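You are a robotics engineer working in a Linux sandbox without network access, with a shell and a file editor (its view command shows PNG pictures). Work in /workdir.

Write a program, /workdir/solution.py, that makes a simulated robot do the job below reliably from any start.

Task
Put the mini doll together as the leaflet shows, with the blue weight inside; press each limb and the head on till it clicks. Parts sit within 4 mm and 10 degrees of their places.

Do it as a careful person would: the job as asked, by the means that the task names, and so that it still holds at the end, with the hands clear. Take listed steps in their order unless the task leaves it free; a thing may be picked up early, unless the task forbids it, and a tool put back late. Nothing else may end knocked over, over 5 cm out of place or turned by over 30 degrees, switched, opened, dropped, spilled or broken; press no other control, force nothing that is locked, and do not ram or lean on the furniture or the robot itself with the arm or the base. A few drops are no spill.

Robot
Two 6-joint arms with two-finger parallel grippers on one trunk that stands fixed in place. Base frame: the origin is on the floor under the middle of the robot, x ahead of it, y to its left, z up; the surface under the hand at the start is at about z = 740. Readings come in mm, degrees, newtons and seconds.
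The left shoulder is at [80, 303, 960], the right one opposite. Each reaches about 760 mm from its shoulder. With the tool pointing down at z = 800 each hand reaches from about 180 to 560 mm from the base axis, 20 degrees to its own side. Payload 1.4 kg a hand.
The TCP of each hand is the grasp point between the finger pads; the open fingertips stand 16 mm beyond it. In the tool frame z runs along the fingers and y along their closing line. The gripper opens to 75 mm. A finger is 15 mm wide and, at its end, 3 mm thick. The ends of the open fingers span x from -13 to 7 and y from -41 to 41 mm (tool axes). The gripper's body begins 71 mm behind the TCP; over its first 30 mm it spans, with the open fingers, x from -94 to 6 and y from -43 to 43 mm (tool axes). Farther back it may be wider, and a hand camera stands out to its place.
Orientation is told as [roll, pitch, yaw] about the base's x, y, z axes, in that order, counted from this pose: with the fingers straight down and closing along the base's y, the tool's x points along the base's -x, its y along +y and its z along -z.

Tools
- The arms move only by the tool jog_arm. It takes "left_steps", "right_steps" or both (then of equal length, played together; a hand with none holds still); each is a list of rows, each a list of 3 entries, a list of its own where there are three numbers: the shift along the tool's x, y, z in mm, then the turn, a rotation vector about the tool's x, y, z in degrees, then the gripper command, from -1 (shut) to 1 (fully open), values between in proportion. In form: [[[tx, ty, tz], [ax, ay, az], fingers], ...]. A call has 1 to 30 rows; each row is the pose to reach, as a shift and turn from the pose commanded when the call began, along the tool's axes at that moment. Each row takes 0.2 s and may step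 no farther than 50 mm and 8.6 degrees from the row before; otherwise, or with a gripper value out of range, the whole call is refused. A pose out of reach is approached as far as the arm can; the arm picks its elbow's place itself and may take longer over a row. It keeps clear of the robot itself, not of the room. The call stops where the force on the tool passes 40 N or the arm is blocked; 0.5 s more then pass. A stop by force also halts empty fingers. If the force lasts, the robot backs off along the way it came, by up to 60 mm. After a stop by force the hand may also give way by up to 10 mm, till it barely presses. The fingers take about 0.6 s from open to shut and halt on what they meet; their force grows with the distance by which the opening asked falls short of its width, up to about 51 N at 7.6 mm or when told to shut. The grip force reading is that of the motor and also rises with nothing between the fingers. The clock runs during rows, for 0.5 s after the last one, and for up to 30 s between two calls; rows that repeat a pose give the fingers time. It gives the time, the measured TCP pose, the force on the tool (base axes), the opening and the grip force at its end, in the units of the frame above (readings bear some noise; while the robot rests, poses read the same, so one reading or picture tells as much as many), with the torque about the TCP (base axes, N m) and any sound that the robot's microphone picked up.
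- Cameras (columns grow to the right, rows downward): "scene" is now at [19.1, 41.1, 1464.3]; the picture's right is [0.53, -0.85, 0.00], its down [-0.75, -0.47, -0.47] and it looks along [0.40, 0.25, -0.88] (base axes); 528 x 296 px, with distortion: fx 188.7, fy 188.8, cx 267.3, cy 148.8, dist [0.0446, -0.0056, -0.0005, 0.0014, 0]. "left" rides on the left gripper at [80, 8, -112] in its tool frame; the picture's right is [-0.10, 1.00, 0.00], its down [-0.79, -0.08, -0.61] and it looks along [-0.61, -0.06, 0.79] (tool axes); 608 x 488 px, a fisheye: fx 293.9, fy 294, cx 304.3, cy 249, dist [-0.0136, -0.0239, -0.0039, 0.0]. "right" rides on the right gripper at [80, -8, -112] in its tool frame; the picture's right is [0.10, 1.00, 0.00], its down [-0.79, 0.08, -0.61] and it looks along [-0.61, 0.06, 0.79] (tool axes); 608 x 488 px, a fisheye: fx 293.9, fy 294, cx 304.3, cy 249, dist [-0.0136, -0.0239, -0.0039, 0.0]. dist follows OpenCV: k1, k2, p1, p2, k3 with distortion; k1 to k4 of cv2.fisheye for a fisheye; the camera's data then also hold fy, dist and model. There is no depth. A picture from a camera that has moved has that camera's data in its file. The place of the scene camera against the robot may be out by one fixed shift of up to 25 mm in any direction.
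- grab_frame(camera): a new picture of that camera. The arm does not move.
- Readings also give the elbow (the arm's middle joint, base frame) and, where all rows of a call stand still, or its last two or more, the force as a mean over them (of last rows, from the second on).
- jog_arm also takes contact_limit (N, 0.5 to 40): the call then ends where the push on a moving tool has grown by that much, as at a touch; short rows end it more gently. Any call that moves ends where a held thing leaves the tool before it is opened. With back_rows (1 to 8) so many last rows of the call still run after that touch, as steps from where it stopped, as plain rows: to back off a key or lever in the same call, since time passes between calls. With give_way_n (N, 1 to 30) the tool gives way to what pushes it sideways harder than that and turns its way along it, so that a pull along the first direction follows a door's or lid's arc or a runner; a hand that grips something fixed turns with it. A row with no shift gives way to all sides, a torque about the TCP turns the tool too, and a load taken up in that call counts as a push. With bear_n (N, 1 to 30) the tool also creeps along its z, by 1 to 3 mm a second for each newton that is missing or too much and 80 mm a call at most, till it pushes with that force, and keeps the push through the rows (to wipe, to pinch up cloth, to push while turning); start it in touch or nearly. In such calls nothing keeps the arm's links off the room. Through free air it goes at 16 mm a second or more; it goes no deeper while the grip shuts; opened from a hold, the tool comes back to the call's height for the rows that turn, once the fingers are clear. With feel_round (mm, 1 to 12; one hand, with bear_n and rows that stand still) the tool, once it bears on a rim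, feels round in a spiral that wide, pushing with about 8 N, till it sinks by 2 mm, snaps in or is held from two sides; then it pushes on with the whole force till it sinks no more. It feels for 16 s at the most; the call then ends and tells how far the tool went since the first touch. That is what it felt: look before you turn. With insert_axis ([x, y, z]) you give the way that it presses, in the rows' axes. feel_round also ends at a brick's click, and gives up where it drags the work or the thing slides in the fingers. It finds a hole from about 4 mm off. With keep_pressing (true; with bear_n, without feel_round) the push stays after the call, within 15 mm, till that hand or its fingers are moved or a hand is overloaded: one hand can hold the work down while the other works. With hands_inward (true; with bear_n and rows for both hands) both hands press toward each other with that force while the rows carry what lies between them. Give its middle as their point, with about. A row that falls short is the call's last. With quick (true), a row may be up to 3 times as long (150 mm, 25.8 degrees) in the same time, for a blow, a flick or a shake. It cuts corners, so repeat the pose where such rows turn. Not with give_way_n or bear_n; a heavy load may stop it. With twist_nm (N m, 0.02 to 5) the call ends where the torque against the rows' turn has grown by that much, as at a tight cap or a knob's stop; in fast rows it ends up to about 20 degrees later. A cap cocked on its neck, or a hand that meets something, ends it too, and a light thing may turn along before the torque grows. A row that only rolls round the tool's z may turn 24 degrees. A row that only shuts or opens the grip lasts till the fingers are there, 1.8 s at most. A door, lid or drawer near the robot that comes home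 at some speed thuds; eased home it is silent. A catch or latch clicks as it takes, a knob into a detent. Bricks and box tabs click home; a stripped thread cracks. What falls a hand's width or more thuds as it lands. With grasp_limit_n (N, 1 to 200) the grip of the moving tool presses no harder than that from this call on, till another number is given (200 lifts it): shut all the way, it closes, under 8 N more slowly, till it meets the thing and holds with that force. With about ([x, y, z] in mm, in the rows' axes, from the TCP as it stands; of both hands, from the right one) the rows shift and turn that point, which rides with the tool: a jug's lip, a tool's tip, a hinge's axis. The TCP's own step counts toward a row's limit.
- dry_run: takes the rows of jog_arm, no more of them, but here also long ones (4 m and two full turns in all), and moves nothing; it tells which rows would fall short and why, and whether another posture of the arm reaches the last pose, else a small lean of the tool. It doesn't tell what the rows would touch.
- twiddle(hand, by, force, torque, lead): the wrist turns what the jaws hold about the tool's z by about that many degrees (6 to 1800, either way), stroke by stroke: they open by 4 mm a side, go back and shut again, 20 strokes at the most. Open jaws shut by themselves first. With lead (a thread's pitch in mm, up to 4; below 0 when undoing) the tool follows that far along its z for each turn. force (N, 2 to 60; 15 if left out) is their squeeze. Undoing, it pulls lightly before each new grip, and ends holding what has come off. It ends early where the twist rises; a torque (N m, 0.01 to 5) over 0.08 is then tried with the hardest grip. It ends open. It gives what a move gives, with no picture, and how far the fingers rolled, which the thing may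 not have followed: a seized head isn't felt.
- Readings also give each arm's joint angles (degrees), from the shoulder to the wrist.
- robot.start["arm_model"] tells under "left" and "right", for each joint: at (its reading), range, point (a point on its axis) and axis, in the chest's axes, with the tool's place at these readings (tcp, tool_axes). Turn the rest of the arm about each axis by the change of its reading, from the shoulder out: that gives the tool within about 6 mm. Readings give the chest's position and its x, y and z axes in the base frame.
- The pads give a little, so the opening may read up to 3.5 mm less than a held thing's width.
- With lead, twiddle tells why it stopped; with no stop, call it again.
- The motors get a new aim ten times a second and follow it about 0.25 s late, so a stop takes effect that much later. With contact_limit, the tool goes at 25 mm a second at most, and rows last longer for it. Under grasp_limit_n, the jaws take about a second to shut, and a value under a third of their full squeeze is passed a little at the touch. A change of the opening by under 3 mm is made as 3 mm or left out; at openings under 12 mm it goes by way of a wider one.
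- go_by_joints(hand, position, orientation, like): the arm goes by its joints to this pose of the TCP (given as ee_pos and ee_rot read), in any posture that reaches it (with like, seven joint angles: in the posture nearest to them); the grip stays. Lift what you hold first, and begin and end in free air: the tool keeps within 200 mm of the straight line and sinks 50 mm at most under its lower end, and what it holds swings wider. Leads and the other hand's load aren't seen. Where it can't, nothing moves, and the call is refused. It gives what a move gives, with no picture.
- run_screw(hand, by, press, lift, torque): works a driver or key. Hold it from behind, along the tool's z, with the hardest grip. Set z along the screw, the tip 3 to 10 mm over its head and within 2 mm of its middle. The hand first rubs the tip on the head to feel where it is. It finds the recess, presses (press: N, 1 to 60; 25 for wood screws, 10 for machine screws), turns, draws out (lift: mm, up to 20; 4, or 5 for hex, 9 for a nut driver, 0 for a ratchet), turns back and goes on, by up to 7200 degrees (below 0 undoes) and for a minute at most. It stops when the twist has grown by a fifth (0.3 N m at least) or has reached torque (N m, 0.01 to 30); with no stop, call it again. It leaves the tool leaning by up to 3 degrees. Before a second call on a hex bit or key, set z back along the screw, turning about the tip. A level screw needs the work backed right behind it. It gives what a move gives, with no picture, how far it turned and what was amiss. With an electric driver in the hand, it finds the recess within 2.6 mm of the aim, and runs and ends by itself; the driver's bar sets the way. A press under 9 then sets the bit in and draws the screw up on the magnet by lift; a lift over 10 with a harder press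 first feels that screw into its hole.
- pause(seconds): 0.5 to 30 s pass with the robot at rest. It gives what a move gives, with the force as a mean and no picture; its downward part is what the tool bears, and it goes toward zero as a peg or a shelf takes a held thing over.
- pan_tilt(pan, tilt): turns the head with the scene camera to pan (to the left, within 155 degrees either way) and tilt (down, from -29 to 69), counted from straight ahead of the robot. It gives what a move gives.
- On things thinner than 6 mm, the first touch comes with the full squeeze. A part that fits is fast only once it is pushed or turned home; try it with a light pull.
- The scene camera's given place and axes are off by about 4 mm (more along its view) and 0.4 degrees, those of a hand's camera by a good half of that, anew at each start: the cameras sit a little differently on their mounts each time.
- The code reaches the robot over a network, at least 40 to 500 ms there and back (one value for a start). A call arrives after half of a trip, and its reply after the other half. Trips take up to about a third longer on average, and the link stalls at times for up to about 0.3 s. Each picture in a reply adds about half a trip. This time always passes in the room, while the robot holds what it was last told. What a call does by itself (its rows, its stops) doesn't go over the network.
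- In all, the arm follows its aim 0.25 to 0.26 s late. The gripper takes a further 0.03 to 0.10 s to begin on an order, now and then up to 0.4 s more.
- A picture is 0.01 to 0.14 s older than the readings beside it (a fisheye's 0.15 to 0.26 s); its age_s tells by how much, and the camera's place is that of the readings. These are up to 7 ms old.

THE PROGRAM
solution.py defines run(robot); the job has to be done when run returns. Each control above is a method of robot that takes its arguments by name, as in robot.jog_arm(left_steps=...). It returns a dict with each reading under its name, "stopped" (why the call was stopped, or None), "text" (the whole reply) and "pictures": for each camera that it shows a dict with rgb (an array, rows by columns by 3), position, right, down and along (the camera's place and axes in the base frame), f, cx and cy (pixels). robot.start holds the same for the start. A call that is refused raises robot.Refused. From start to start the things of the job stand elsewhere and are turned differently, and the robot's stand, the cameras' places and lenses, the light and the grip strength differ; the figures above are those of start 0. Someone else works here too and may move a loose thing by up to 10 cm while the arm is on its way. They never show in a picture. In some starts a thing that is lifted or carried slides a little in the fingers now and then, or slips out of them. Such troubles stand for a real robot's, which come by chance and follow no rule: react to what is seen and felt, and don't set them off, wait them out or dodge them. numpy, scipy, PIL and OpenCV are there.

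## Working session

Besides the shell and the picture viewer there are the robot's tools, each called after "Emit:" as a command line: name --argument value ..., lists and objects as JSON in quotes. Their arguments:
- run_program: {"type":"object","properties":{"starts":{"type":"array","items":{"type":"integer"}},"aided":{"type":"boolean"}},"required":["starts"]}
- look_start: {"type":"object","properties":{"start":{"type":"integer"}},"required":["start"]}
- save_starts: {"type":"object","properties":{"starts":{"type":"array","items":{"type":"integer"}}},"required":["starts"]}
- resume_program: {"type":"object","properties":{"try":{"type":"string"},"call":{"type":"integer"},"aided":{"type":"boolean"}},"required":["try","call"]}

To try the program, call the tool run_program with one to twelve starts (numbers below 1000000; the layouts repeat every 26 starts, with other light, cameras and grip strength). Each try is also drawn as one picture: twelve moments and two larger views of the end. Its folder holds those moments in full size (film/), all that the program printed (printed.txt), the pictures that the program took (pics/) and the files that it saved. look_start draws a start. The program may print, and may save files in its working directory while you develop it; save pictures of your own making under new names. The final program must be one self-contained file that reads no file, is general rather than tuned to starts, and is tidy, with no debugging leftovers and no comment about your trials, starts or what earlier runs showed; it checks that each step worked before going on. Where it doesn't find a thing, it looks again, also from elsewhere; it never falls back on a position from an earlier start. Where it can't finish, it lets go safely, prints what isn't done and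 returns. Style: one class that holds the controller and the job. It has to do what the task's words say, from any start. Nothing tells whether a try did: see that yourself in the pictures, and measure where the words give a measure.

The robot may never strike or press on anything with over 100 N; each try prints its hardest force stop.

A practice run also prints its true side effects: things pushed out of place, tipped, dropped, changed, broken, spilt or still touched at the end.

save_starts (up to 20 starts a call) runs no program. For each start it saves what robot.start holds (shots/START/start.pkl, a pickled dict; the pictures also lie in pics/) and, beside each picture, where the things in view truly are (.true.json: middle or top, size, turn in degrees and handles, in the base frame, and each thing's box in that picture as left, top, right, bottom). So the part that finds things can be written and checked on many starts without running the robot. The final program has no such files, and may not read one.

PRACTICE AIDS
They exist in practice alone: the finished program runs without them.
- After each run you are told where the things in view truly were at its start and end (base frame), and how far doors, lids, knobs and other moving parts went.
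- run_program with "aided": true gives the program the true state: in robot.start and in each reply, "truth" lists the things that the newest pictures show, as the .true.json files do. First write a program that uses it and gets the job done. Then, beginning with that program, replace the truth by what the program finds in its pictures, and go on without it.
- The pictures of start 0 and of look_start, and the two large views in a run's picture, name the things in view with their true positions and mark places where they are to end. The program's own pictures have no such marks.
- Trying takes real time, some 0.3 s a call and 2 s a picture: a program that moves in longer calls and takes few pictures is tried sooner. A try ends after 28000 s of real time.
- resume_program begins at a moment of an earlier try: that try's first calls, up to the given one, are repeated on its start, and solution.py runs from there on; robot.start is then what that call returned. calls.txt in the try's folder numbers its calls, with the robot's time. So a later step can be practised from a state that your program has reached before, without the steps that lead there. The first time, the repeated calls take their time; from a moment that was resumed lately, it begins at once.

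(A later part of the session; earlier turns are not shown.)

```bash
cd /workdir; cat src/l_*.py src/m_*.py
```

```text
    # ------------------------------------------------------- keeping clear

    def refresh_map(self):
        """Draws the room anew from the survey's pictures, with what is known of the arms by now."""
        shots = [(self.tool_at(hand, q) @ hand.mount, view) for hand, q, view, _ in self.shots]
        balls = [moved_balls(pose, part.model.balls) for part, pose in self.shots[-1][3]]
        self.room = map_room(shots, np.vstack(balls + [np.zeros((0, 4))]))

    def body(self, hand, tools, opening):
        """Balls of the hand and its arm at these tool poses."""
        return np.concatenate([moved_balls(tools, hand_balls(opening)),
                               arm_balls(hand.name, backward(hand.name, tools))], -2)

    def gaps(self, balls, absent=()):
        """For sets of balls, a hand's first: what is left beyond safe margins to the room, and the gap to each part."""
        centres, radii = balls[..., :3], balls[..., 3]
        index = np.arange(balls.shape[-2])
        table = centres[..., 2] - radii - TABLE - np.select([index < FINGERS, index < HAND], [1, 4], -np.inf)
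        tall = np.maximum(on_map(self.room.tall, centres), centres[..., 2] - TALL) - radii - 10
        mounts = np.hypot(centres[..., 0] - 60, np.abs(centres[..., 1]) - 300) - 70 - radii
        stand = np.minimum(box_gap(np.maximum(centres, STAND[0] * UP - 1000 * (1 - UP)), STAND) - radii - 6,
                           np.where(centres[..., 2] < 1000, mounts, np.inf))
        room = np.minimum(np.minimum(table, tall), np.where(radii < 40, stand, np.inf)).min(-1)
        parts = np.full(room.shape + (len(self.parts),), np.inf)
        for part in self.known():
            if part not in absent:
                parts[..., part.index] = ball_gaps(balls, moved_balls(self.where(part), part.model.balls), True).min(-1)
        return room, parts

    def assess(self, hand, tools, opening, close=(), absent=(), margin=3):
        """Cost of having the hand at these poses, infinite where it can't be there, and which parts are in its way.

        The hand is meant to come near the close parts; the absent ones will be gone by then.
        """
        shape, tools = tools.shape[:-2], tools.reshape(-1, 4, 4)
        cost, blocked = np.full(len(tools), np.inf), np.zeros((len(tools), len(self.parts)), bool)
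        spare = joint_margin(self.joints_for(hand, tools))
        usable = np.flatnonzero(spare > margin)
        usable = usable[joint_margin(self.joints_for(hand, raised(tools[usable], HOVER))) > 2]
        near = np.isin(np.arange(len(self.parts)), [part.index for part in close])
        for k in np.array_split(usable, len(usable) // 500 + 1):
            room, parts = self.gaps(self.body(hand, tools[k], opening), absent)
            blocked[k] = (parts < 7) & ~near
            tight = np.clip(1 - parts / np.where(near, 6, 22), 0, 1) * ~blocked[k]
            cost[k] = 0.5 * np.clip(1 - spare[k] / 22, 0, 1) ** 2 + 0.4 * (tight ** 2).sum(1)
            cost[k[(room < 0) | (parts[:, near] < 1).any(1)]] = np.inf
        return cost.reshape(shape), blocked.reshape(shape + (len(self.parts),))

    def fits(self, hand, tools, opening, absent):
        """Whether the hand can go to these poses, with nothing to spare."""
        room, parts = self.gaps(self.body(hand, tools, opening), absent)
        return min(room.min() + 3, parts.min() + 1, joint_margin(self.joints_for(hand, tools)).min()) > 0

    def clearance(self, hand, path):
        """Least gap at each step of a path of readings, for the arm and what it holds."""
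        tools, load, other = self.tool_at(hand, path), self.held(hand), self.other(hand)
        balls, floor = self.body(hand, tools, hand.opening if load else hand.asked), np.full(len(path), np.inf)
        if load:
            model = self.whole_model(load)
            balls = np.concatenate([balls, moved_balls(tools @ load.pose, model.balls)], 1)
            floor = apply(tools @ load.pose, model.hull)[..., 2].min(1) - TABLE
        room, parts = self.gaps(balls, self.family(load) if load else ())
        arms = arm_gaps(balls, self.body(other, self.where(other), other.opening)) - 10
        return np.min([room, floor, arms, parts.min(1)], 0)

    def route(self, hand, goal):
        """A path of readings to the goal: up, across by joints, perhaps with the arm drawn in, and down."""
        start, best = self.where(hand), (-np.inf, None)
        ends = self.clearance(hand, self.joints_for(hand, np.array([start, goal])))
        shoulder = np.array([60, 300 * SIDE[hand.name], 1030])
        swings = azimuth(apply(np.array([start, goal]), -WRIST_TO_TCP) - shoulder)
        drawn_in = tool_pose(shoulder + apply(turn(2, swings), (250, 0, 0)), 8, swings)
        for via in ([], self.joints_for(hand, drawn_in), self.joints_for(hand, self.home(hand)[None])):
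            for level in max(start[2, 3], goal[2, 3]) + np.array([-300, -60, 0, 30, 60, 100, 150, 210]):
                rises = []
                for pose in (start, goal):
                    rise = self.joints_for(hand, raised(pose, np.arange(0, max(level - pose[2, 3], 0) + 15, 15)))
                    rises.append(rise[:max(1, np.cumprod(joint_margin(rise) > 1).sum())])
                corners = [rises[0][-1], *via, rises[1][-1]]
                across = np.vstack([np.linspace(a, b, int(np.abs(b - a).max() / 2) + 2)
                                    for a, b in zip(corners, corners[1:])])
                path = np.vstack([rises[0], across, rises[1][::-1]])
                gone, left = (norm(self.tool_at(hand, path)[:, :3, 3] - pose[:3, 3]) for pose in (start, goal))
                needed = np.minimum(22, np.minimum(ends[0] - 4 + 0.2 * gone, ends[1] - 4 + 0.2 * left))
                gaps = self.clearance(hand, path)
                spare = (gaps - needed).min() - 100 * (gaps.min() < min(ends.min(), 4) - 4)
                path = np.vstack([rises[0][2::2], across[::3], across[-1:], rises[1][::2][::-1]])
                if spare > 0:
                    return path
                best = max(best, (spare, path), key=lambda choice: choice[0])
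        if best[0] < -100:
            raise Setback("no free way for the %s hand" % hand.name)
        return best[1]

    def travel(self, hand, goal):
        hand.parked = False
        self.check(hand, self.follow(hand, self.route(hand, goal)))
        if hand.adrift:
            self.anchor(hand, self.joints_for(hand, goal))

    def check(self, hand, done):
        """After a move: has the hand kept what it held, and did it get there?"""
        load = self.held(hand)
        if load and hand.opening < 3:
            self.forget(load)
            raise Setback("the %s slipped out" % load.kind)
        if not done:
            raise Setback("the %s hand was stopped" % hand.name)

    def home(self, hand):
        side = SIDE[hand.name]
        return tool_pose((300, 390 * side, 1030), 8, 20 * side)

    def park(self, hand):
        if not hand.parked:
            self.travel(hand, self.home(hand))
            hand.parked = True

    def viewpoint(self, hand, points, distance, slope, avoid=None, opposite=None):
        """Cost and pose of the best free view of some points, from so far off and so many degrees from above.

        It keeps away from the balls to avoid, and looks across the line of sight that is given as opposite.
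        """
        leans, headings, point = np.arange(-24, 65, 8), np.arange(0, 360, 10), points[0]
        offs = np.array([(80 - d * np.sin(a * RAD), y * d, d * np.cos(a * RAD) - 112)
                         for d in distance * np.array([1, 1.3, 1.8]) for a in (2, 16) for y in (-0.4, 0, 0.4)])
        tools = (tool_pose(point, leans[:, None], headings).reshape(-1, 1, 4, 4) @ shift(-offs)).reshape(-1, 4, 4)
        uv = project(hand.view, apply(inverse(tools @ hand.mount), points))
        tools = tools[(in_picture(hand.view, uv, 35) & (uv[..., 1] < 225)).all(1)]
        spare = joint_margin(self.joints_for(hand, tools))
        tools = tools[spare > 5]
        sight = point - (tools @ hand.mount)[:, :3, 3]
        cost = ((np.arccos(-unit(sight)[:, 2]) / RAD - slope) / 30) ** 2 + 1.5 * (norm(sight) / distance - 1)
        cost += 0.3 * np.abs(apply(inverse(tools), point)[:, 1]) / distance + np.clip(1 - spare[spare > 5] / 20, 0, 1)
        if opposite is not None:
            cost += 2 * (unit(sight[:, :2]) @ unit(opposite[:2])) ** 2
        for k in np.array_split(np.argsort(cost), len(cost) // 200 + 1):
            balls = self.body(hand, tools[k], OPEN)
            room, parts = self.gaps(balls)
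            free = (room > 8) & (parts.min(1) > 22)
            if avoid is not None:
                rays = point - sight[k, None] * np.linspace(0.15, 0.9, 14)[:, None]
                free &= arm_gaps(balls, avoid, True) > 40 + 8 * min(self.setbacks, 5)
                rays = np.dstack([rays, np.zeros(rays.shape[:2])])
                free &= ball_gaps(rays, avoid).min(1) > 12
                free &= ball_gaps(rays, moved_balls(self.where(self.torso), self.whole_model(self.torso).balls)).min(1) > 4
            if free.any():
                return cost[k][free][0], tools[k][free][0]
        return np.inf, None

    # ---------------------------------------------------------------- finding

    def missing(self):
        return [part for part in self.parts if part.parent is None and part.pose is None]

    def survey(self):
        """Looks over the table from high up with both hands, and maps it."""
        for hand in self.hands:
            self.anchor(hand, hand.q)
            self.check(hand, self.slide(hand, raised(self.where(hand), max(1000 - self.where(hand)[2, 3], 1)), step=30))
        for hand in sorted(self.hands, key=lambda h: SIDE[h.name] * self.where(h)[1, 3]):
            self.park(hand)
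        for hand in self.hands:
            side = SIDE[hand.name]
            for x, y, tilt, heading in SURVEY:
                self.travel(hand, tool_pose((x, y * side, 1030), tilt, heading * side))
                self.look(hand)
                self.shots.append((hand, hand.q, hand.view, []))
            self.park(hand)
        self.shots[-1][3].extend((part, self.where(part)) for part in self.known())
        self.refresh_map()

    def visit(self, points, distance, slope, *wanted, any_way=False):
        """Looks at some points with the free hand that has the better view."""
        views = [self.viewpoint(hand, points, distance, slope) + (hand,) for hand in self.hands if not self.held(hand)]
        _, tool, hand = min(views, key=lambda view: view[0] + 0.3 * view[2].parked)
        if tool is None:
            return False
        self.park(self.other(hand))
        self.travel(hand, tool)
        return self.look(hand, *wanted, any_way=any_way)

    def search(self, *wanted):
        """Looks down on one spot of the table after another till these parts are found."""
        spots = MAP[4::16, 4::16][self.room.flat[4::16, 4::16]]
        spots = spots[np.minimum(*(norm(spots[:, :2] - (60, y)) for y in (300, -300))) < 760]
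        for slope, any_way in ((15, False), (35, True)):
            lost = [part for part in wanted if part.pose is None]
            hints = [np.r_[apply(part.last_seen, part.model.middle)[:2], TABLE] for part in lost
                     if part.last_seen is not None]
            centre = np.mean(hints or [self.where(p)[:3, 3] for p in self.known()] or [(450, 0, TABLE)], 0)
            for spot in hints + sorted(spots, key=lambda s: norm(s - centre))[:6 if hints and not any_way else 16]:
                self.visit(spot[None], 290, slope, any_way=any_way or bool(hints))
                if all(part.pose is not None for part in wanted):
                    return True
        return False

    # --------------------------------------------------------------- planning

    def loose(self):
        return [part for part in self.known() if part.parent not in self.parts and part is not self.torso]

    def carried(self):
        return next((part for part in self.parts if part.parent in self.hands), None)

    def move_cost(self, part):
        """Moving a part costs the more, the more often that was tried for the job at hand."""
        return MOVE_COST.get(part.kind, 1.0) + 0.3 * len(self.family(part)[2:]) + 1.2 * part.moves

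    def bother(self, blocked):
        """What it costs to clear these parts away."""
        return blocked @ [self.move_cost(self.root(part)) for part in self.parts]

    def gone_by(self, job):
        """The parts that no longer lie about when the job is done."""
        earlier = {other.kind for other in self.jobs if other.rank < job.rank}
        return [part for part in self.loose() if part.kind in earlier or part.kind == job.kind != "leg"]

    def rate_sites(self, sites):
        """For poses of the doll: what the remaining jobs cost there, and the tool poses that they need."""
        doll = self.family(self.torso)
        total, in_way = np.zeros(len(sites)), np.zeros((len(sites), len(self.parts)), bool)
        legs, lanes, rows, due = [], [], np.arange(len(sites)), 5
        for job in self.jobs:
            absent, ways = doll + self.gone_by(job), []
            for hand in self.hands:
                roles = [(hand, lane_of(job, job.samples), HOLDS[job.kind][0])]
                if job.holds is not None:
                    roles.append((self.other(hand), job.holds[None, [17, 18, 22]], OPEN))
                way = Record(cost=0, blocked=False, tools=[])
                for worker, tools, opening in roles:
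                    tools = sites[:, None, None] @ tools
                    cost, blocked = self.assess(worker, tools, opening, absent=absent, margin=8)
                    cost, blocked = cost.max(1), blocked.any(1)
                    k = (cost + self.bother(blocked)).argmin(1)
                    way.cost, way.blocked = way.cost + cost[rows, k], way.blocked | blocked[rows, k]
                    way.tools.append(tools[rows, 0, k])
                ways.append(way)
            first = np.less(*(way.cost + self.bother(way.blocked) for way in ways))[:, None]
            cost = np.where(first[:, 0], ways[0].cost, ways[1].cost)
            blocked = np.where(first, ways[0].blocked, ways[1].blocked)
            lanes += [np.where(first[..., None], *tools) for tools in zip(*(way.tools for way in ways))]
            total += np.minimum(cost, 2.5)
            if job.rank == max(1, self.jobs[0].rank):
                due = np.minimum(due, cost)
            if job.kind == "leg":
                legs.append(blocked[:, 3:5].sum(1))
                blocked[:, 3:5] = False
            in_way |= blocked
        if len(legs) == 2:
            total += MOVE_COST["leg"] * (np.minimum(*legs) > 1)
        return total + due + self.bother(in_way), np.stack(lanes, 1)

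    def stations(self, part, poses, keep_free=None):
        """Cost of having the part lie at these poses; infinite off the bare table, or too near other things."""
        balls = moved_balls(poses, self.whole_model(part).balls)
        others = [moved_balls(self.where(p), p.model.balls) for p in self.known() if p not in self.family(part)]
        gap = ball_gaps(balls * (1, 1, 0, 1), np.vstack(others + [(0, 0, 0, 0)]) * (1, 1, 0, 1)).min(1)
        edge = (on_map(self.room.edge, balls) - balls[..., 3]).min(1)
        cost = 0.4 * np.clip(1 - gap / 50, 0, 1) + 0.4 * np.clip(1 - edge / 60, 0, 1)
        cost[(gap < 18) | (edge < 22)] = np.inf
        if keep_free is not None:
            k = np.flatnonzero(cost < np.inf)
            cost[k[ball_gaps(balls[k] * (1, 1, -1, 1), keep_free * (1, 1, -1, 1), True).min(1) < 16]] += 3
        return cost

    def picks(self, part):
        """The ways to take the part where it lies: for each hand and grasp the cost and what is in the way."""
        if part.parent in self.hands:
            return Record(tools=inverse(part.pose)[None], firm=np.array([part.firm]),
                          cost=np.array([[0 if hand is part.parent else np.inf] for hand in self.hands]),
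                          blocked=np.zeros((2, 1, len(self.parts)), bool))
        pose = self.where(part)
        grasps = grasps_of(part.kind, part.model, pose)
        rated = [self.assess(hand, pose @ grasps.tools, HOLDS[part.kind][0], self.family(part)) for hand in self.hands]
        cost, grasps.blocked = (np.array(x) for x in zip(*rated))
        grasps.cost = cost + grasps.cost
        return grasps

    def uses(self, job, part, grasps):
        """The ways to bring the part to its seat by these grasps: for each hand and grasp, cost, seat and hindrances."""
        doll, site = self.family(self.torso), self.where(self.torso)
        tools = shift(job.out * (RELEASE if part is self.weight else 0)) @ job.seats @ grasps.tools[:, None]
        liking = 0.5 * ((tilt_of(tools) - job.tilts[1]) / 24) ** 2 + 0.5 * tools[..., 2, 1] ** 2
        fit = grasps.firm[:, None] & (tilt_of(tools) > job.tilts[0])
        absent = [part] + self.gone_by(job)
        result = Record(cost=[], blocked=[], seat=[])
        for hand in self.hands:
            cost, blocked = np.full(fit.shape, np.inf), np.zeros(fit.shape + (len(self.parts),), bool)
            rated = self.assess(hand, site @ lane_of(job, tools[fit]), HOLDS[job.kind][0], doll, absent, 6)
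            cost[fit], blocked[fit] = rated[0].max(0) + liking[fit], rated[1].any(0)
            if job.holds is not None:
                holding, in_way = self.assess(self.other(hand), site @ job.holds, OPEN, doll, absent, 6)
                k = (holding + self.bother(in_way)).argmin()
                cost, blocked = cost + holding[k], blocked | in_way[k]
            rows, seat = np.arange(len(cost)), (cost + self.bother(blocked)).argmin(1)
            for column, values in zip(vars(result).values(), (cost[rows, seat], blocked[rows, seat], seat)):
                column.append(values)
        return Record(**{name: np.array(column) for name, column in vars(result).items()})

    def best_grasps(self, cost, count):
        """Hands and indices of the cheapest grasps, shuffled a little for variety."""
        order = np.argsort(cost + 0.5 * self.random.random(cost.shape), None)[:count]
        return [(self.hands[h], k) for h, k in zip(*np.unravel_index(order, cost.shape)) if cost[h, k] < np.inf]

    def reachable(self, part, poses, grasps, cost, count):
        """For poses of the part: the least cost of one of these grasps there, and its number among those given back."""
        choices = self.best_grasps(cost, count)
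        table = np.full((len(poses), max(len(choices), 1)), np.inf)
        for column, (hand, k) in enumerate(choices):
            there, blocked = self.assess(hand, poses @ grasps[k], HOLDS[part.kind][0], absent=self.family(part))
            table[:, column] = cost[hand.index, k] + there + (100 if part.parent else 2) * self.bother(blocked)
        return table.min(1), table.argmin(1), choices

    def move(self, part, poses, cost, worth=np.inf):
        """Moves the part to the best of these poses that one grasp allows, or first clears the way for that.

        Does nothing, and tells so, where that would cost more than it is worth.
        """
        grasps = self.picks(part)
        order = np.argsort(cost)[:900]
        poses, cost = poses[order][cost[order] < np.inf], cost[order][cost[order] < np.inf]
        landings, awkward = landings_of(part.kind, self.whole_model(part).hull, grasps.tools, self.where(part))
        awkward = awkward + grasps.cost + 2 * self.bother(grasps.blocked)
        carry, column, choices = self.reachable(part, poses, landings, awkward, 70)
        total = cost + carry + norm(poses[:, :3, 3] - self.where(part)[:3, 3]) / 1500
        if not (total < worth).any():
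            return False
        hand, k = choices[column[total.argmin()]]
        station = poses[total.argmin()] @ landings[k] @ inverse(grasps.tools[k])
        lanes = np.array([self.where(part), station]) @ grasps.tools[k]
        in_way = self.assess(hand, lanes, HOLDS[part.kind][0], absent=self.family(part))[1].any(0)
        if in_way.any() and not part.parent:
            balls = moved_balls(lanes, hand_balls(OPEN)).reshape(-1, 4)
            self.clear_away(self.parts[in_way.argmax()], np.vstack([balls, moved_balls(station, part.model.balls)]))
        else:
            part.firm, part.moves = grasps.firm[k], part.moves + 1
            self.pick(hand, part, grasps.tools[k])
            self.put_down(hand, part, station)
        return True

    def places(self, part, count):
        """Poses at which the part could lie in its usual way within reach, drawn by chance."""
        cells = MAP[(self.room.edge > 30) & (MAP[..., 0] < 680) & (np.abs(MAP[..., 1]) < 480)]
        cells = cells[self.random.integers(len(cells), size=count)] + self.random.uniform(-5, 5, (count, 3)) * (1, 1, 0)
        return shift(cells) @ turn(2, self.random.uniform(0, 360, count)) @ REST[part.kind]

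    def restage(self, part, keep_free=None, weight=1.0):
        """Lays the part where it can be taken as its job needs, or at least nearer to that."""
        poses = self.places(part, 2500)
        cost = self.stations(part, poses, keep_free)
        poses, cost = poses[cost < np.inf], cost[cost < np.inf]
        grasps = grasps_of(part.kind, part.model, raised(REST[part.kind], TABLE))
        uses = np.min([self.uses(job, part, grasps).cost for job in self.jobs if job.kind == part.kind], 0)
        later = self.reachable(part, poses, grasps.tools, uses - min(uses.min(), 9), 8)[0]
        middling = norm(poses[:, :2, 3] - (420, 0)) / 200
        if not self.move(part, poses, cost + np.minimum(weight * later, weight * 2 + middling + part.moves)):
            raise Setback("no way to move the %s" % part.kind)

    def clear_away(self, part, keep_free):
        """Moves a part out of these balls, and out of the way of the jobs to come."""
        self.depth += 1
        part = self.root(part)
        if self.depth > 4:
            raise Setback("the %s is in the way" % part.kind)
        if part is self.torso:
            return self.place_doll(np.inf, keep_free)
        site = self.where(self.torso) if self.site is None else self.site
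        lanes = moved_balls(self.rate_sites(site[None])[1][0], hand_balls(OPEN)[::2]).reshape(-1, 4)
        self.restage(part, np.vstack([keep_free, lanes, moved_balls(site, self.footprint())]), 0.5)

    def footprint(self):
        """Balls of the whole doll in the torso's frame."""
        return np.vstack([self.whole_model(self.torso).balls]
                         + [moved_balls(job.seats[0], self.models[job.kind].balls) for job in self.jobs])

    def rate_doll(self, sites):
        feet = moved_balls(sites, self.footprint())
        edge = (on_map(self.room.edge, feet) - feet[..., 3]).min(1)
        crowd = self.gaps(feet, self.family(self.torso) + [self.weight])[1] < 6
        return self.rate_sites(sites)[0] + np.clip((15 - edge) / 10, 0, 5) + 0.5 * crowd.sum(1)

    def place_doll(self, worth, keep_free=None):
        """Moves the doll to where the remaining jobs cost least, if that is less than it is worth."""
        sites = self.places(self.torso, 7000)
        sites = sites[joint_margin(backward("left", tool_pose(sites[:, :3, 3] + 100 * UP, 50, -20))) > 0]
        sites = sites[joint_margin(backward("right", tool_pose(sites[:, :3, 3] + 100 * UP, 50, 20))) > 0]
        cost = self.stations(self.torso, sites, keep_free)
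        sites, cost = sites[cost < np.inf][:1500], cost[cost < np.inf][:1500]
        cost += self.rate_doll(sites)
        self.site = sites[cost.argmin()]
        by_stages = cost.min() + self.move_cost(self.torso) + 0.1 * cost + 0.5
        moved = self.move(self.torso, sites, np.minimum(cost, by_stages), worth)
        self.site = None
        if not moved and worth == np.inf:
            raise Setback("no way to move the doll")
        return moved

    def options(self, part, direct):
        """The best way to do each job that is due with this part, as it lies or after laying it elsewhere."""
        grasps = self.picks(part) if direct else grasps_of(part.kind, part.model, raised(REST[part.kind], TABLE))
        for job in self.jobs:
            if job.rank == self.jobs[0].rank and job.kind == part.kind:
                uses = self.uses(job, part, grasps)
                blocked = uses.blocked | (grasps.blocked if direct else False)
                cost = uses.cost + self.bother(blocked) + (grasps.cost if direct else self.move_cost(part) + 0.7)
                cost += 0.2 * self.setbacks * self.random.random(cost.shape)
                h, k = np.unravel_index(cost.argmin(), cost.shape)
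                yield Record(cost=cost[h, k], job=job, part=part, hand=self.hands[h], direct=direct,
                             grasp=grasps.tools[k], seat=job.seats[uses.seat[h, k]], blocked=blocked[h, k])

    def prepare(self):
        """The next job with its part, hand, grasp and seat; or None after a move that makes one easier."""
        self.depth, load, site = 0, self.carried(), self.where(self.torso)
        self.refresh_map()
        upright = site[2, 2] > 0.95 and load is not self.torso
        due = {job.kind for job in self.jobs if job.rank == self.jobs[0].rank}
        plans = [plan for part in self.loose() if part.kind in due and upright and load in (None, part)
                 for direct in (True, False) for plan in self.options(part, direct)]
        best = min(plans, key=lambda plan: plan.cost, default=Record(cost=np.inf))
        ready = best.cost < np.inf and best.direct and not best.blocked.any()
        if load not in (None, self.torso) and not (ready and self.setbacks < 3):
            self.restage(load)
        elif best.cost == np.inf:
            self.place_doll(np.inf)
        elif not load and (best.cost > 3 or not self.done) and self.place_doll(
                self.rate_doll(site[None])[0] + max(best.cost - 4, 0) - self.move_cost(self.torso)):
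            pass
        elif best.blocked.any():
            lanes = np.array([site @ best.seat] + [self.where(best.part)] * best.direct) @ best.grasp
            self.clear_away(self.parts[best.blocked.argmax()], moved_balls(lanes, hand_balls(OPEN)).reshape(-1, 4))
        elif not best.direct:
            self.restage(best.part)
        else:
            return best
        return None
```

```bash
cd /workdir; cat src/n_*.py src/o_*.py src/x_dev.py
```

```text
    # --------------------------------------------------------------- handling

    def find_in_place(self, hand, part):
        """Looks at a part that is about to be touched, which must not have gone far."""
        before = self.where(part)
        if not self.look(hand, part):
            self.slacken(hand, 4)
            if not self.look(hand, part, any_way=True):
                if part.pose is not None:
                    self.forget(part)
                raise Setback("the %s is not where it was" % part.kind)
        change = twist_of(inverse(before) @ self.where(part))
        if norm(change[:3]) > 40 or norm(change[3:]) > 25:
            raise Setback("the %s has moved" % part.kind)

    def gentle(self, part):
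        """The squeeze with which a part is carried."""
        return 3 if part is self.soother else min(5 + 2 * len(self.family(part)), 16)

    def grip(self, hand, part, grasp, squeeze):
        """Comes down on a part, looking on the way, and shuts the fingers on it."""
        hand.asked = HOLDS[part.kind][0]
        self.travel(hand, raised(self.where(part) @ grasp, HOVER))
        for heights, step in (((HOVER, 40), 12), ((40, 14), 8), ((14, 0), 4)):
            self.find_in_place(hand, part)
            goal = self.where(part) @ grasp
            if not self.fits(hand, goal, hand.asked, self.family(part)):
                raise Setback("no room to take the %s" % part.kind)
            self.check(hand, self.slide(hand, *raised(goal, np.array(heights)), step=step))
        self.look(hand, part)
        self.settle(hand, self.where(part) @ grasp, 1.0, tries=6)
        self.check(hand, self.set_grip(hand, 0, squeeze))
        if hand.opening < 3:
            raise Setback("the fingers missed the %s" % part.kind)
        self.put_in_fingers(hand, part)

    def inspect(self, hand, part):
        """Finds how a part sits in the fingers, in which it may have slid; tells whether it shows."""
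        for mm, degrees in ((1, 3), (4, 12), (7, 30)):
            self.loosen(part, mm, degrees)
            if self.look(hand, part):
                return True
            self.check(hand, True)
        return False

    def pick(self, hand, part, grasp):
        self.park(self.other(hand))
        if part.parent is hand:
            return
        self.grip(hand, part, grasp, self.gentle(part))
        self.hand_over(part, hand)
        self.inspect(hand, part)
        self.check(hand, self.slide(hand, raised(self.where(hand), 30), step=8))

    def release(self, hand, part):
        """Opens the fingers round a part, which settles as they do, and looks at it."""
        self.set_grip(hand, HOLDS[part.kind][0])
        self.slacken(hand, 1)
        self.loosen(self.root(part), 1, 2)
        self.look(hand, part)

    def withdraw(self, hand, back=0):
        """Backs off by so much and rises clear."""
        clear, hand.way_out = self.where(hand) @ shift(0, 0, -back), None
        self.slide(hand, clear, raised(clear, HOVER - back), step=8)

    def put_down(self, hand, part, station):
        """Sets the held part down till it bears on the table."""
        def goal(height):
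            return raised(station @ inverse(part.pose), height)

        self.travel(hand, goal(HOVER))
        for height, step in ((30, 12), (7, 6)):
            self.inspect(hand, part)
            if not self.fits(hand, goal(0), hand.opening, self.family(part)):
                raise Setback("no room to set the %s down" % part.kind)
            self.check(hand, self.slide(hand, goal(height), step=step))
        self.settle(hand, goal(6), 1.0, tries=6)
        self.check(hand, self.slide(hand, goal(-6), step=3, learn=False))
        self.play([(hand, np.array([hand.q + hand.bias] * 3))])
        self.hand_over(part, None)
        self.loosen(part, 1.5, 4)
        self.put_on_table(part)
        self.release(hand, part)
        self.withdraw(hand)
        self.loosen(part, 1, 2)
        self.find_in_place(hand, part)

    # ------------------------------------------------------------- assembling

    def aimed(self, plan, gap, aside=0):
        """Tool pose at which the held part is so far out of its seat."""
        return self.where(self.torso) @ shift(plan.job.out * gap + aside) @ plan.seat @ inverse(plan.part.pose)

    def offset(self, plan):
        """How far the part is out of its seat and how far aside, in the torso's frame, and by how much it is turned."""
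        pose = inverse(self.where(self.torso)) @ self.where(plan.part)
        away, turned = pose[:3, 3] - plan.seat[:3, 3], norm(twist_of(inverse(plan.seat) @ pose)[3:])
        return away @ plan.job.out, away - plan.job.out * (away @ plan.job.out), turned

    def watch(self, plan, touched=0.0):
        """The cameras look at the part and the doll, which may have given way where they were touched."""
        for doubt in (touched, touched + 1.5, touched + 4):
            self.loosen(plan.part, 0.1 + doubt, 0.3 + 2.5 * doubt)
            self.loosen(self.torso, 0.1 + doubt, 0.3 + 2 * doubt)
            seen = {}
            for hand in plan.watchers:
                self.slacken(hand, 0.15 + min(touched, 0.5))
                self.look(hand, self.torso, plan.part)
                seen[hand] = {part for part in self.parts if part.fit and part.fit.good}
            self.check(plan.hand, True)
            together = plan.holder or plan.part is self.soother
            if (set.union(*seen.values()) if together else seen[plan.watchers[0]]) >= {self.torso, plan.part}:
                return
        raise Setback("lost sight of the %s or of the doll" % plan.part.kind)

    def observe(self, plan):
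        """The other hand lends its camera, from the side."""
        helper, job = self.other(plan.hand), plan.job
        lane = [self.where(plan.hand), self.aimed(plan, job.entry), raised(self.aimed(plan, 0), HOVER)]
        lane = self.body(plan.hand, np.array(lane), plan.hand.opening)
        points = apply(self.where(self.torso), plan.seat[:3, 3] + np.outer(job.entry + np.array([0, -20, 50]), job.out))
        sight = points[0] - (self.aimed(plan, job.entry) @ plan.hand.mount)[:3, 3]
        tool = self.viewpoint(helper, points, 160, 70 if job.out[2] else 55, lane.reshape(-1, 4), sight)[1]
        if tool is not None:
            self.travel(helper, tool)
            plan.watchers.insert(0, helper)

    def hold(self, plan):
        """The other hand takes the torso and holds it down."""
        helper, site, job = self.other(plan.hand), self.where(self.torso), plan.job
        cost, blocked = self.assess(helper, site @ job.holds, OPEN, self.family(self.torso), [plan.part])
        apart = ball_gaps(self.body(helper, site @ job.holds, OPEN),
                          self.body(plan.hand, self.aimed(plan, 0), plan.hand.opening)).min(1)
        cost += self.bother(blocked) * 10 + 2 * np.clip(1 - apart / 30, 0, 2) ** 2 + 25 * job.holds[:, 1, 1] ** 2
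        if cost.min() > 10:
            raise Setback("no room to hold the torso")
        self.grip(helper, self.torso, shift(job.out) @ job.holds[cost.argmin()], FIRM)
        plan.holder, plan.watchers = helper, [helper, plan.hand]
        self.put_on_table(self.torso)
        self.watch(plan, 0.7)

    def engage(self, plan):
        """Strokes towards the seat, each aimed by how the last one missed, till the part has entered."""
        hand, entry, aim = plan.hand, plan.job.entry, np.zeros(3)
        magnet = plan.part is self.soother
        for attempt in range(12):
            self.check(hand, self.slide(hand, self.aimed(plan, entry + 12, aim), step=4))
            self.check(hand, self.slide(hand, self.aimed(plan, entry + 3, aim), step=1.5, learn=False))
            self.watch(plan)
            gap, aside, _ = self.offset(plan)
            if norm(aside) < (2 if magnet else 0.8) + 0.15 * attempt and not self.clicked:
                depth = 1.5 + 0.2 * attempt if magnet else 6
                self.check(hand, self.slide(hand, self.aimed(plan, entry - depth, aim), step=1.2, learn=False))
                if not self.clicked:
                    self.watch(plan, 0.5)
                    gap, aside, _ = self.offset(plan)
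            if self.clicked or (gap < 1 and norm(aside) < 2.3 if magnet else gap < entry - 2.5):
                return
            aim -= 0.6 * aside
        raise Setback("the %s won't enter" % plan.part.kind)

    def pulse(self, plan, force, lean):
        """One push on the part, with the holder pushing back. Leaning keeps the hands' bodies apart."""
        site = self.where(self.torso)
        push, point = -force * site[:3, :3] @ plan.job.out, apply(site, plan.seat[:3, 3])
        leads = [(plan.hand, self.strain(plan.hand, push, point))]
        if plan.holder:
            leads.append((plan.holder, self.strain(plan.holder, -0.7 * push, point)
                          + self.strain(plan.holder, -0.4 * force * UP, site[:3, 3])))
        shares, plans = np.r_[np.linspace(0, 1, 8), 1, 1, np.linspace(1, 0, 7)], []
        for hand, lead in leads:
            tools = forward(hand.name, backward(hand.name, hand.command) + lead * shares[:, None])
            plans.append((hand, backward(hand.name, tools @ turn(1, -lean * shares))))
        return self.play(plans)

    def press(self, plan):
        """Pushes harder and harder till the part clicks, and enters it anew where it has come askew."""
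        force, lean = 8, 0
        for _ in range(12):
            gap, aside, turned = self.offset(plan)
            if not self.clicked and (gap > plan.job.entry - 2 or norm(aside) > 2 or turned > 4):
                self.check(plan.hand, self.slide(plan.hand, self.aimed(plan, gap, aside), step=1.5, learn=False))
                self.engage(plan)
            done = self.clicked or self.pulse(plan, force, lean)
            if self.clicked:
                return
            force, lean = (min(force + 3, 28), lean) if done else (force, min(lean + 6, 18))
            self.watch(plan, 0.7)
        raise Setback("the %s doesn't click" % plan.part.kind)

    def seated(self, plan):
        """Whether the picture just taken, or one from elsewhere, shows the part at its place."""
        for slope in (None, 50, 25, 65, 40):
            if slope:
                self.loosen(self.torso, 1, 2)
                self.visit(apply(self.where(plan.part), plan.part.model.middle)[None], 170, slope, self.torso, plan.part)
            if self.torso.pose is None:
                return False
            if plan.part.fit and plan.part.fit.good:
                gap, aside, turned = self.offset(plan)
                if np.hypot(gap, norm(aside)) < 4 and turned < 10:
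                    return True
        return False

    def assemble(self, plan):
        """Takes the part, brings it to its seat, makes it fast and lets go."""
        hand, part, job = plan.hand, plan.part, plan.job
        plan.holder, plan.watchers, part.firm = None, [hand], True
        self.pick(hand, part, plan.grasp)
        self.travel(hand, raised(self.aimed(plan, job.entry + RUN_UP), 50 - 35 * job.out[2]))
        shows = self.inspect(hand, part)
        self.find_in_place(hand, self.torso)
        lane = np.array([self.aimed(plan, gap) for gap in (RELEASE * (part is self.weight), job.entry + RUN_UP)])
        if not (shows and self.fits(hand, lane, hand.opening, [part]) and tilt_of(lane[0]) > job.tilts[0] - 6):
            part.firm = False
            raise Setback("the %s has slid in the fingers" % part.kind)
        self.check(hand, self.slide(hand, raised(self.aimed(plan, job.entry + RUN_UP), 12 - 12 * job.out[2]), step=8))
        self.observe(plan)
        self.watch(plan, 2)
        hand.way_out, self.clicked = self.where(self.torso)[:3, :3] @ job.out * (job.entry + 20), False
        self.engage(plan)
        if part is self.weight:
            self.slide(hand, self.aimed(plan, RELEASE), step=4, learn=False)
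        elif part is not self.soother and not self.clicked:
            self.check(hand, self.set_grip(hand, 0))
            self.watch(plan, 0.5)
            if job.holds is not None:
                self.hold(plan)
            self.press(plan)
        self.assume(part, self.torso, plan.seat, 1, 3)
        self.release(hand, part)
        seen = part.fit.good
        self.withdraw(hand, 25 if part is self.soother else 0)
        self.look(hand, self.torso, part)
        if plan.holder:
            self.park(hand)
            self.release(plan.holder, self.torso)
            self.withdraw(plan.holder)
        if not (seen or self.seated(plan)):
            self.forget(part)
            raise Setback("the %s is not at its place" % part.kind)
        self.jobs.remove(job)
        self.done.append(plan)
        for other in self.parts:
            other.moves = 0

    # ---------------------------------------------------------- the whole job

    def recover(self):
        """After a setback: draws a part back from its seat, lets go of whatever is not carried, and rises."""
        self.rest()
        for hand in sorted(self.hands, key=lambda h: not self.held(h)):
            if self.held(hand) and hand.opening < 3:
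                self.forget(self.held(hand))
            if hand.asked == 0 and not self.held(hand):
                self.play([(hand, np.linspace(backward(hand.name, hand.command), hand.q, 5))])
                self.set_grip(hand, hand.wide)
            if hand.way_out is not None:
                self.slide(hand, shift(hand.way_out) @ self.where(hand), step=4)
            if self.held(hand):
                self.set_grip(hand, 0, self.gentle(self.held(hand)))
            if self.where(hand)[2, 3] < TABLE + 2 * HOVER:
                self.withdraw(hand)
            if hand.adrift:
                self.anchor(hand, np.clip(hand.q, JOINT_LOW + 2, JOINT_HIGH - 2))
            hand.way_out = None
        if self.torso.pose is not None and not self.torso.parent:
            self.loosen(self.torso, 2, 4)

    def review(self):
        """Looks whether all that shows on the doll is still at its place; what isn't is to be done again."""
        for plan in self.done[::-1]:
            hidden = plan.part is self.weight and self.head.parent is self.torso
            if not (hidden or self.seated(plan)):
                if self.torso.pose is None:
                    return
                self.done.remove(plan)
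                self.jobs = sorted(self.jobs + [plan.job], key=lambda job: job.rank)
                self.forget(plan.part)
        self.shaken = False

    def step(self):
        """Does the next thing that is to be done."""
        if not self.shots:
            self.survey()
        elif self.missing():
            if not self.search(*self.missing()):
                self.setbacks += 4
                raise Setback("not found: " + ", ".join(part.kind for part in self.missing()))
        elif self.shaken and self.where(self.torso)[2, 2] > 0.95 and not self.carried():
            self.review()
        else:
            plan = self.prepare()
            if plan:
                self.assemble(plan)
                self.setbacks, self.shaken = 0, not self.jobs

    def finish(self):
        """Sets down what is still held and takes both hands clear."""
        for _ in range(3):
            try:
                if self.carried():
                    self.restage(self.carried())
                for hand in sorted(self.hands, key=lambda h: -self.where(h)[2, 3]):
                    self.park(hand)
                return
            except (Setback, self.robot.Refused):
                self.recover()

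    def run(self):
        for _ in range(120):
            if self.setbacks > 14 or not (self.jobs or self.shaken):
                break
            try:
                self.step()
            except (Setback, self.robot.Refused) as setback:
                print("Setback:", setback)
                self.setbacks += 1
                self.recover()
        self.finish()
        print("Not fitted: " + ", ".join(job.kind for job in self.jobs) if self.jobs else "The doll is put together.")


def run(robot):
    DollMaker(robot).run()


import pickle, time, os, sys, types
sys.modules['rec'] = types.ModuleType('rec'); sys.modules['rec'].Record = Record; Record.__module__ = 'rec'
np.set_printoptions(precision=2, suppress=True, linewidth=190)


def true_pose(t):
    c = np.array(t['centre'], float); n = t['name'].split()[-1]
    if n in ('torso', 'head'):
        return n, shift(c[0], c[1], TABLE) @ turn(2, t['yaw'] - 90) @ shift(-2.2 * (n == 'head'), 0, 0)
    if n == 'leg':
        return n, shift(c[0], c[1], TABLE) @ turn(2, t['yaw'] + 173.3) @ shift(-40, 0, 0) @ REST[n]
    if n == 'arm':
        n, s = ('left arm', 1) if t['tilt'] == 94 else ('right arm', -1)
        return n, shift(c[0], c[1], TABLE) @ turn(2, t['yaw'] + 90 * s) @ shift(-22.5, 20 * s, 0) @ REST[n]
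    return n, shift(c[0], c[1], TABLE)


class Counting:
    def __init__(s, robot):
        s.r = robot; s.start = robot.start; s.Refused = robot.Refused; s.n = 0; s.last = robot.start; s.truth = robot.start.get('truth')
    def __getattr__(s, k):
        def f(**kw):
            s.n += 1; s.last = getattr(s.r, k)(**kw)
            if s.last.get('truth'): s.truth = s.last['truth']
            if s.last.get('stopped'): print('#%d STOPPED' % s.n, s.last['stopped'])
            extra = [l for l in s.last['text'].split('\n') if not l.startswith(('left', 'right', 'clock', 'chest', 'head pan', 'stops so far', 'stopped in'))]
            extra += [l for l in s.last['text'].split('\n') if 'reach' in l]
            if extra and k != 'grab_frame': print('#%d' % s.n, k, extra)
            return s.last
        return f


class Trial(DollMaker):
    quiet = True
    def __init__(s, robot):
        os.makedirs('dbg', exist_ok=True)
        if 'BLOB' in globals():
            s.robot = Counting(robot); s.models = build_models(); s.load(BLOB)
        else: super().__init__(Counting(robot))
    def say(s, *a): print('#%d' % s.robot.n, *a)
    def state(s, full):
        return pickle.dumps({k: v for k, v in s.__dict__.items() if k not in ('robot', 'models', 'view', 'shots', 'plan') and (full or k != 'room')}, 4)
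    def dump(s, name):
        for p in s.parts: p.model = None
        views = [h.__dict__.pop('view', None) for h in s.hands]
        open('dbg/%s.pkl' % name, 'wb').write(pickle.dumps((s.robot.n, s.state(not name.isdigit()))))
        for p in s.parts: p.model = s.models[p.kind]
        for h, v in zip(s.hands, views): h.view = v
    def load(s, blob):
        s.robot.n, st = pickle.loads(blob); s.__dict__.update(pickle.loads(st)); s.shots = [None]; s.clicked = False; s.__dict__.setdefault('shaken', False)
        for j in s.jobs:
            for k in list_jobs():
                if k.kind == j.kind and norm(k.seats[0, :3, 3] - j.seats[0, :3, 3]) < 12: j.__dict__.update(k.__dict__)
        for h in s.hands: h.view = Record(focal=np.array([294., 294]), centre=np.array([304., 246]), lens=[0, -.0039, -.0239, -.0136, 1], green=np.zeros((488, 608)))
        for p in s.parts: p.model = s.models[p.kind]
    def snapshot(s, hand):
        v = super().snapshot(hand); s.dump('%04d' % s.robot.n)
        pickle.dump(dict(s.robot.last['pictures'][hand.name], rgb=cv2.imencode('.png', v.rgb)[1], hand=hand.name), open('dbg/%04d.pic' % s.robot.n, 'wb'))
        return v
    def draw(s, view):
        k = 2; im = cv2.resize((255 * (view.rgb / 255.) ** .7).astype(np.uint8), None, fx=k, fy=k, interpolation=cv2.INTER_CUBIC)
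        for p in s.known():
            l = outline(view, p.model, s.expectation(view, p).pose, s.surroundings(view, p))
            if len(l.point) < 3: continue
            find_edges(view, l, 3)
            for uv, q, o in zip(project(view, l.point), l.sure, l.offset):
                cv2.circle(im, tuple(np.round(uv * k + .5).astype(int).tolist()), 1, (80, 80, 255) if q < .3 else (0, 255, 0) if abs(o) < 1 else (255, 0, 0), -1)
        cv2.imwrite('dbg/%04d_%s.jpg' % (s.robot.n, view.hand.name), im[..., ::-1])
    def look(s, hand, *wanted, **kw):
        r = super().look(hand, *wanted, **kw); s.draw(hand.view)
        s.say('look', hand.name, r, ' '.join('%s%s:%.2f/%d/%d' % ('' if p.fit.good else '!', p.kind.replace(' ', '')[:5], p.fit.match, p.fit.shown, p.fit.oddness) for p in s.known() if p.fit and p.fit.shown > 15))
        return r
    def settle(s, hand, goal, within=0.6, point=(0, 0, 0), *a, **kw):
        n = s.robot.n; r = super().settle(hand, goal, within, point, *a, **kw)
        if not s.quiet or not r: s.say('settle', hand.name, r, s.robot.n - n, twist_about(apply(s.where(hand), point), goal @ inverse(s.where(hand))), 'bias', hand.bias, 'band', hand.band)
        return r
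    def follow(s, hand, path, learn=True, extra=0.):
        q0, c0 = hand.q.copy(), backward(hand.name, hand.command); r = super().follow(hand, path, learn, extra)
        with open('dbg/follow.txt', 'a') as f: print(s.robot.n, hand.index, int(learn), len(path), *np.r_[q0, c0, path[-1], backward(hand.name, hand.command), hand.q].round(3), file=f)
        return r
    def from_truth(s, things):
        for t in things:
            k, P = true_pose(t)
            for p in s.parts:
                if p.kind == k and (p.pose is None or norm(p.pose[:3, 3] - P[:3, 3]) < 20):
                    if p.pose is None: s.assume(p, None, P, 2, 3); s.put_on_table(p)
                    break
    def refresh_map(s):
        if s.shots[0] is not None: super().refresh_map()
    def pick(s, hand, part, grasp):
        s.say('PICK', hand.name, part.kind, 'at', twist_of(s.where(part)), 'tilt %.0f' % tilt_of(s.where(part) @ grasp)); super().pick(hand, part, grasp)
        s.say('picked', hand.opening, twist_of(grasp @ part.pose))
    def put_down(s, hand, part, station):
        s.say('PUT', twist_of(station)); super().put_down(hand, part, station); s.say('put', twist_of(inverse(station) @ s.where(part)))
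    def watch(s, plan, touched=0.):
        a = twist_of(inverse(s.where(s.torso) @ plan.seat) @ s.where(plan.part)); super().watch(plan, touched)
        s.say('read', a[:3], 'seen', twist_of(inverse(s.where(s.torso) @ plan.seat) @ s.where(plan.part)), 'F', plan.hand.force)
    def prepare(s):
        s.dump('P%04d' % s.robot.n); return super().prepare()
    def hold(s, plan):
        s.plan = plan; s.dump('hold%04d' % s.robot.n); s.say('HOLD'); super().hold(plan)
    def pulse(s, plan, *a):
        r = super().pulse(plan, *a); s.say('pulse', plan.job.kind, a, r, 'SNAP' * s.clicked); return r
    def press(s, plan):
        s.plan = plan; s.dump('press%04d' % s.robot.n); super().press(plan)
    def assemble(s, plan):
        s.say('JOB', plan.job.kind); super().assemble(plan); s.say('done', plan.job.kind, twist_of(inverse(plan.seat) @ plan.part.pose))
    def recover(s):
        import traceback; s.say('RECOVER', [(f.name, f.lineno) for f in traceback.extract_tb(sys.exc_info()[2])][2:]); super().recover()
    def forget(s, part):
        s.say('FORGET', part.kind); super().forget(part)
    def accept(s, view, part, fit, anew):
        super().accept(view, part, fit, anew)
        if anew: s.say('FOUND', part.kind, twist_of(s.where(part)).round(), 'merit %.2f' % fit.merit)


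def run(robot):
    Trial(robot).run()
```

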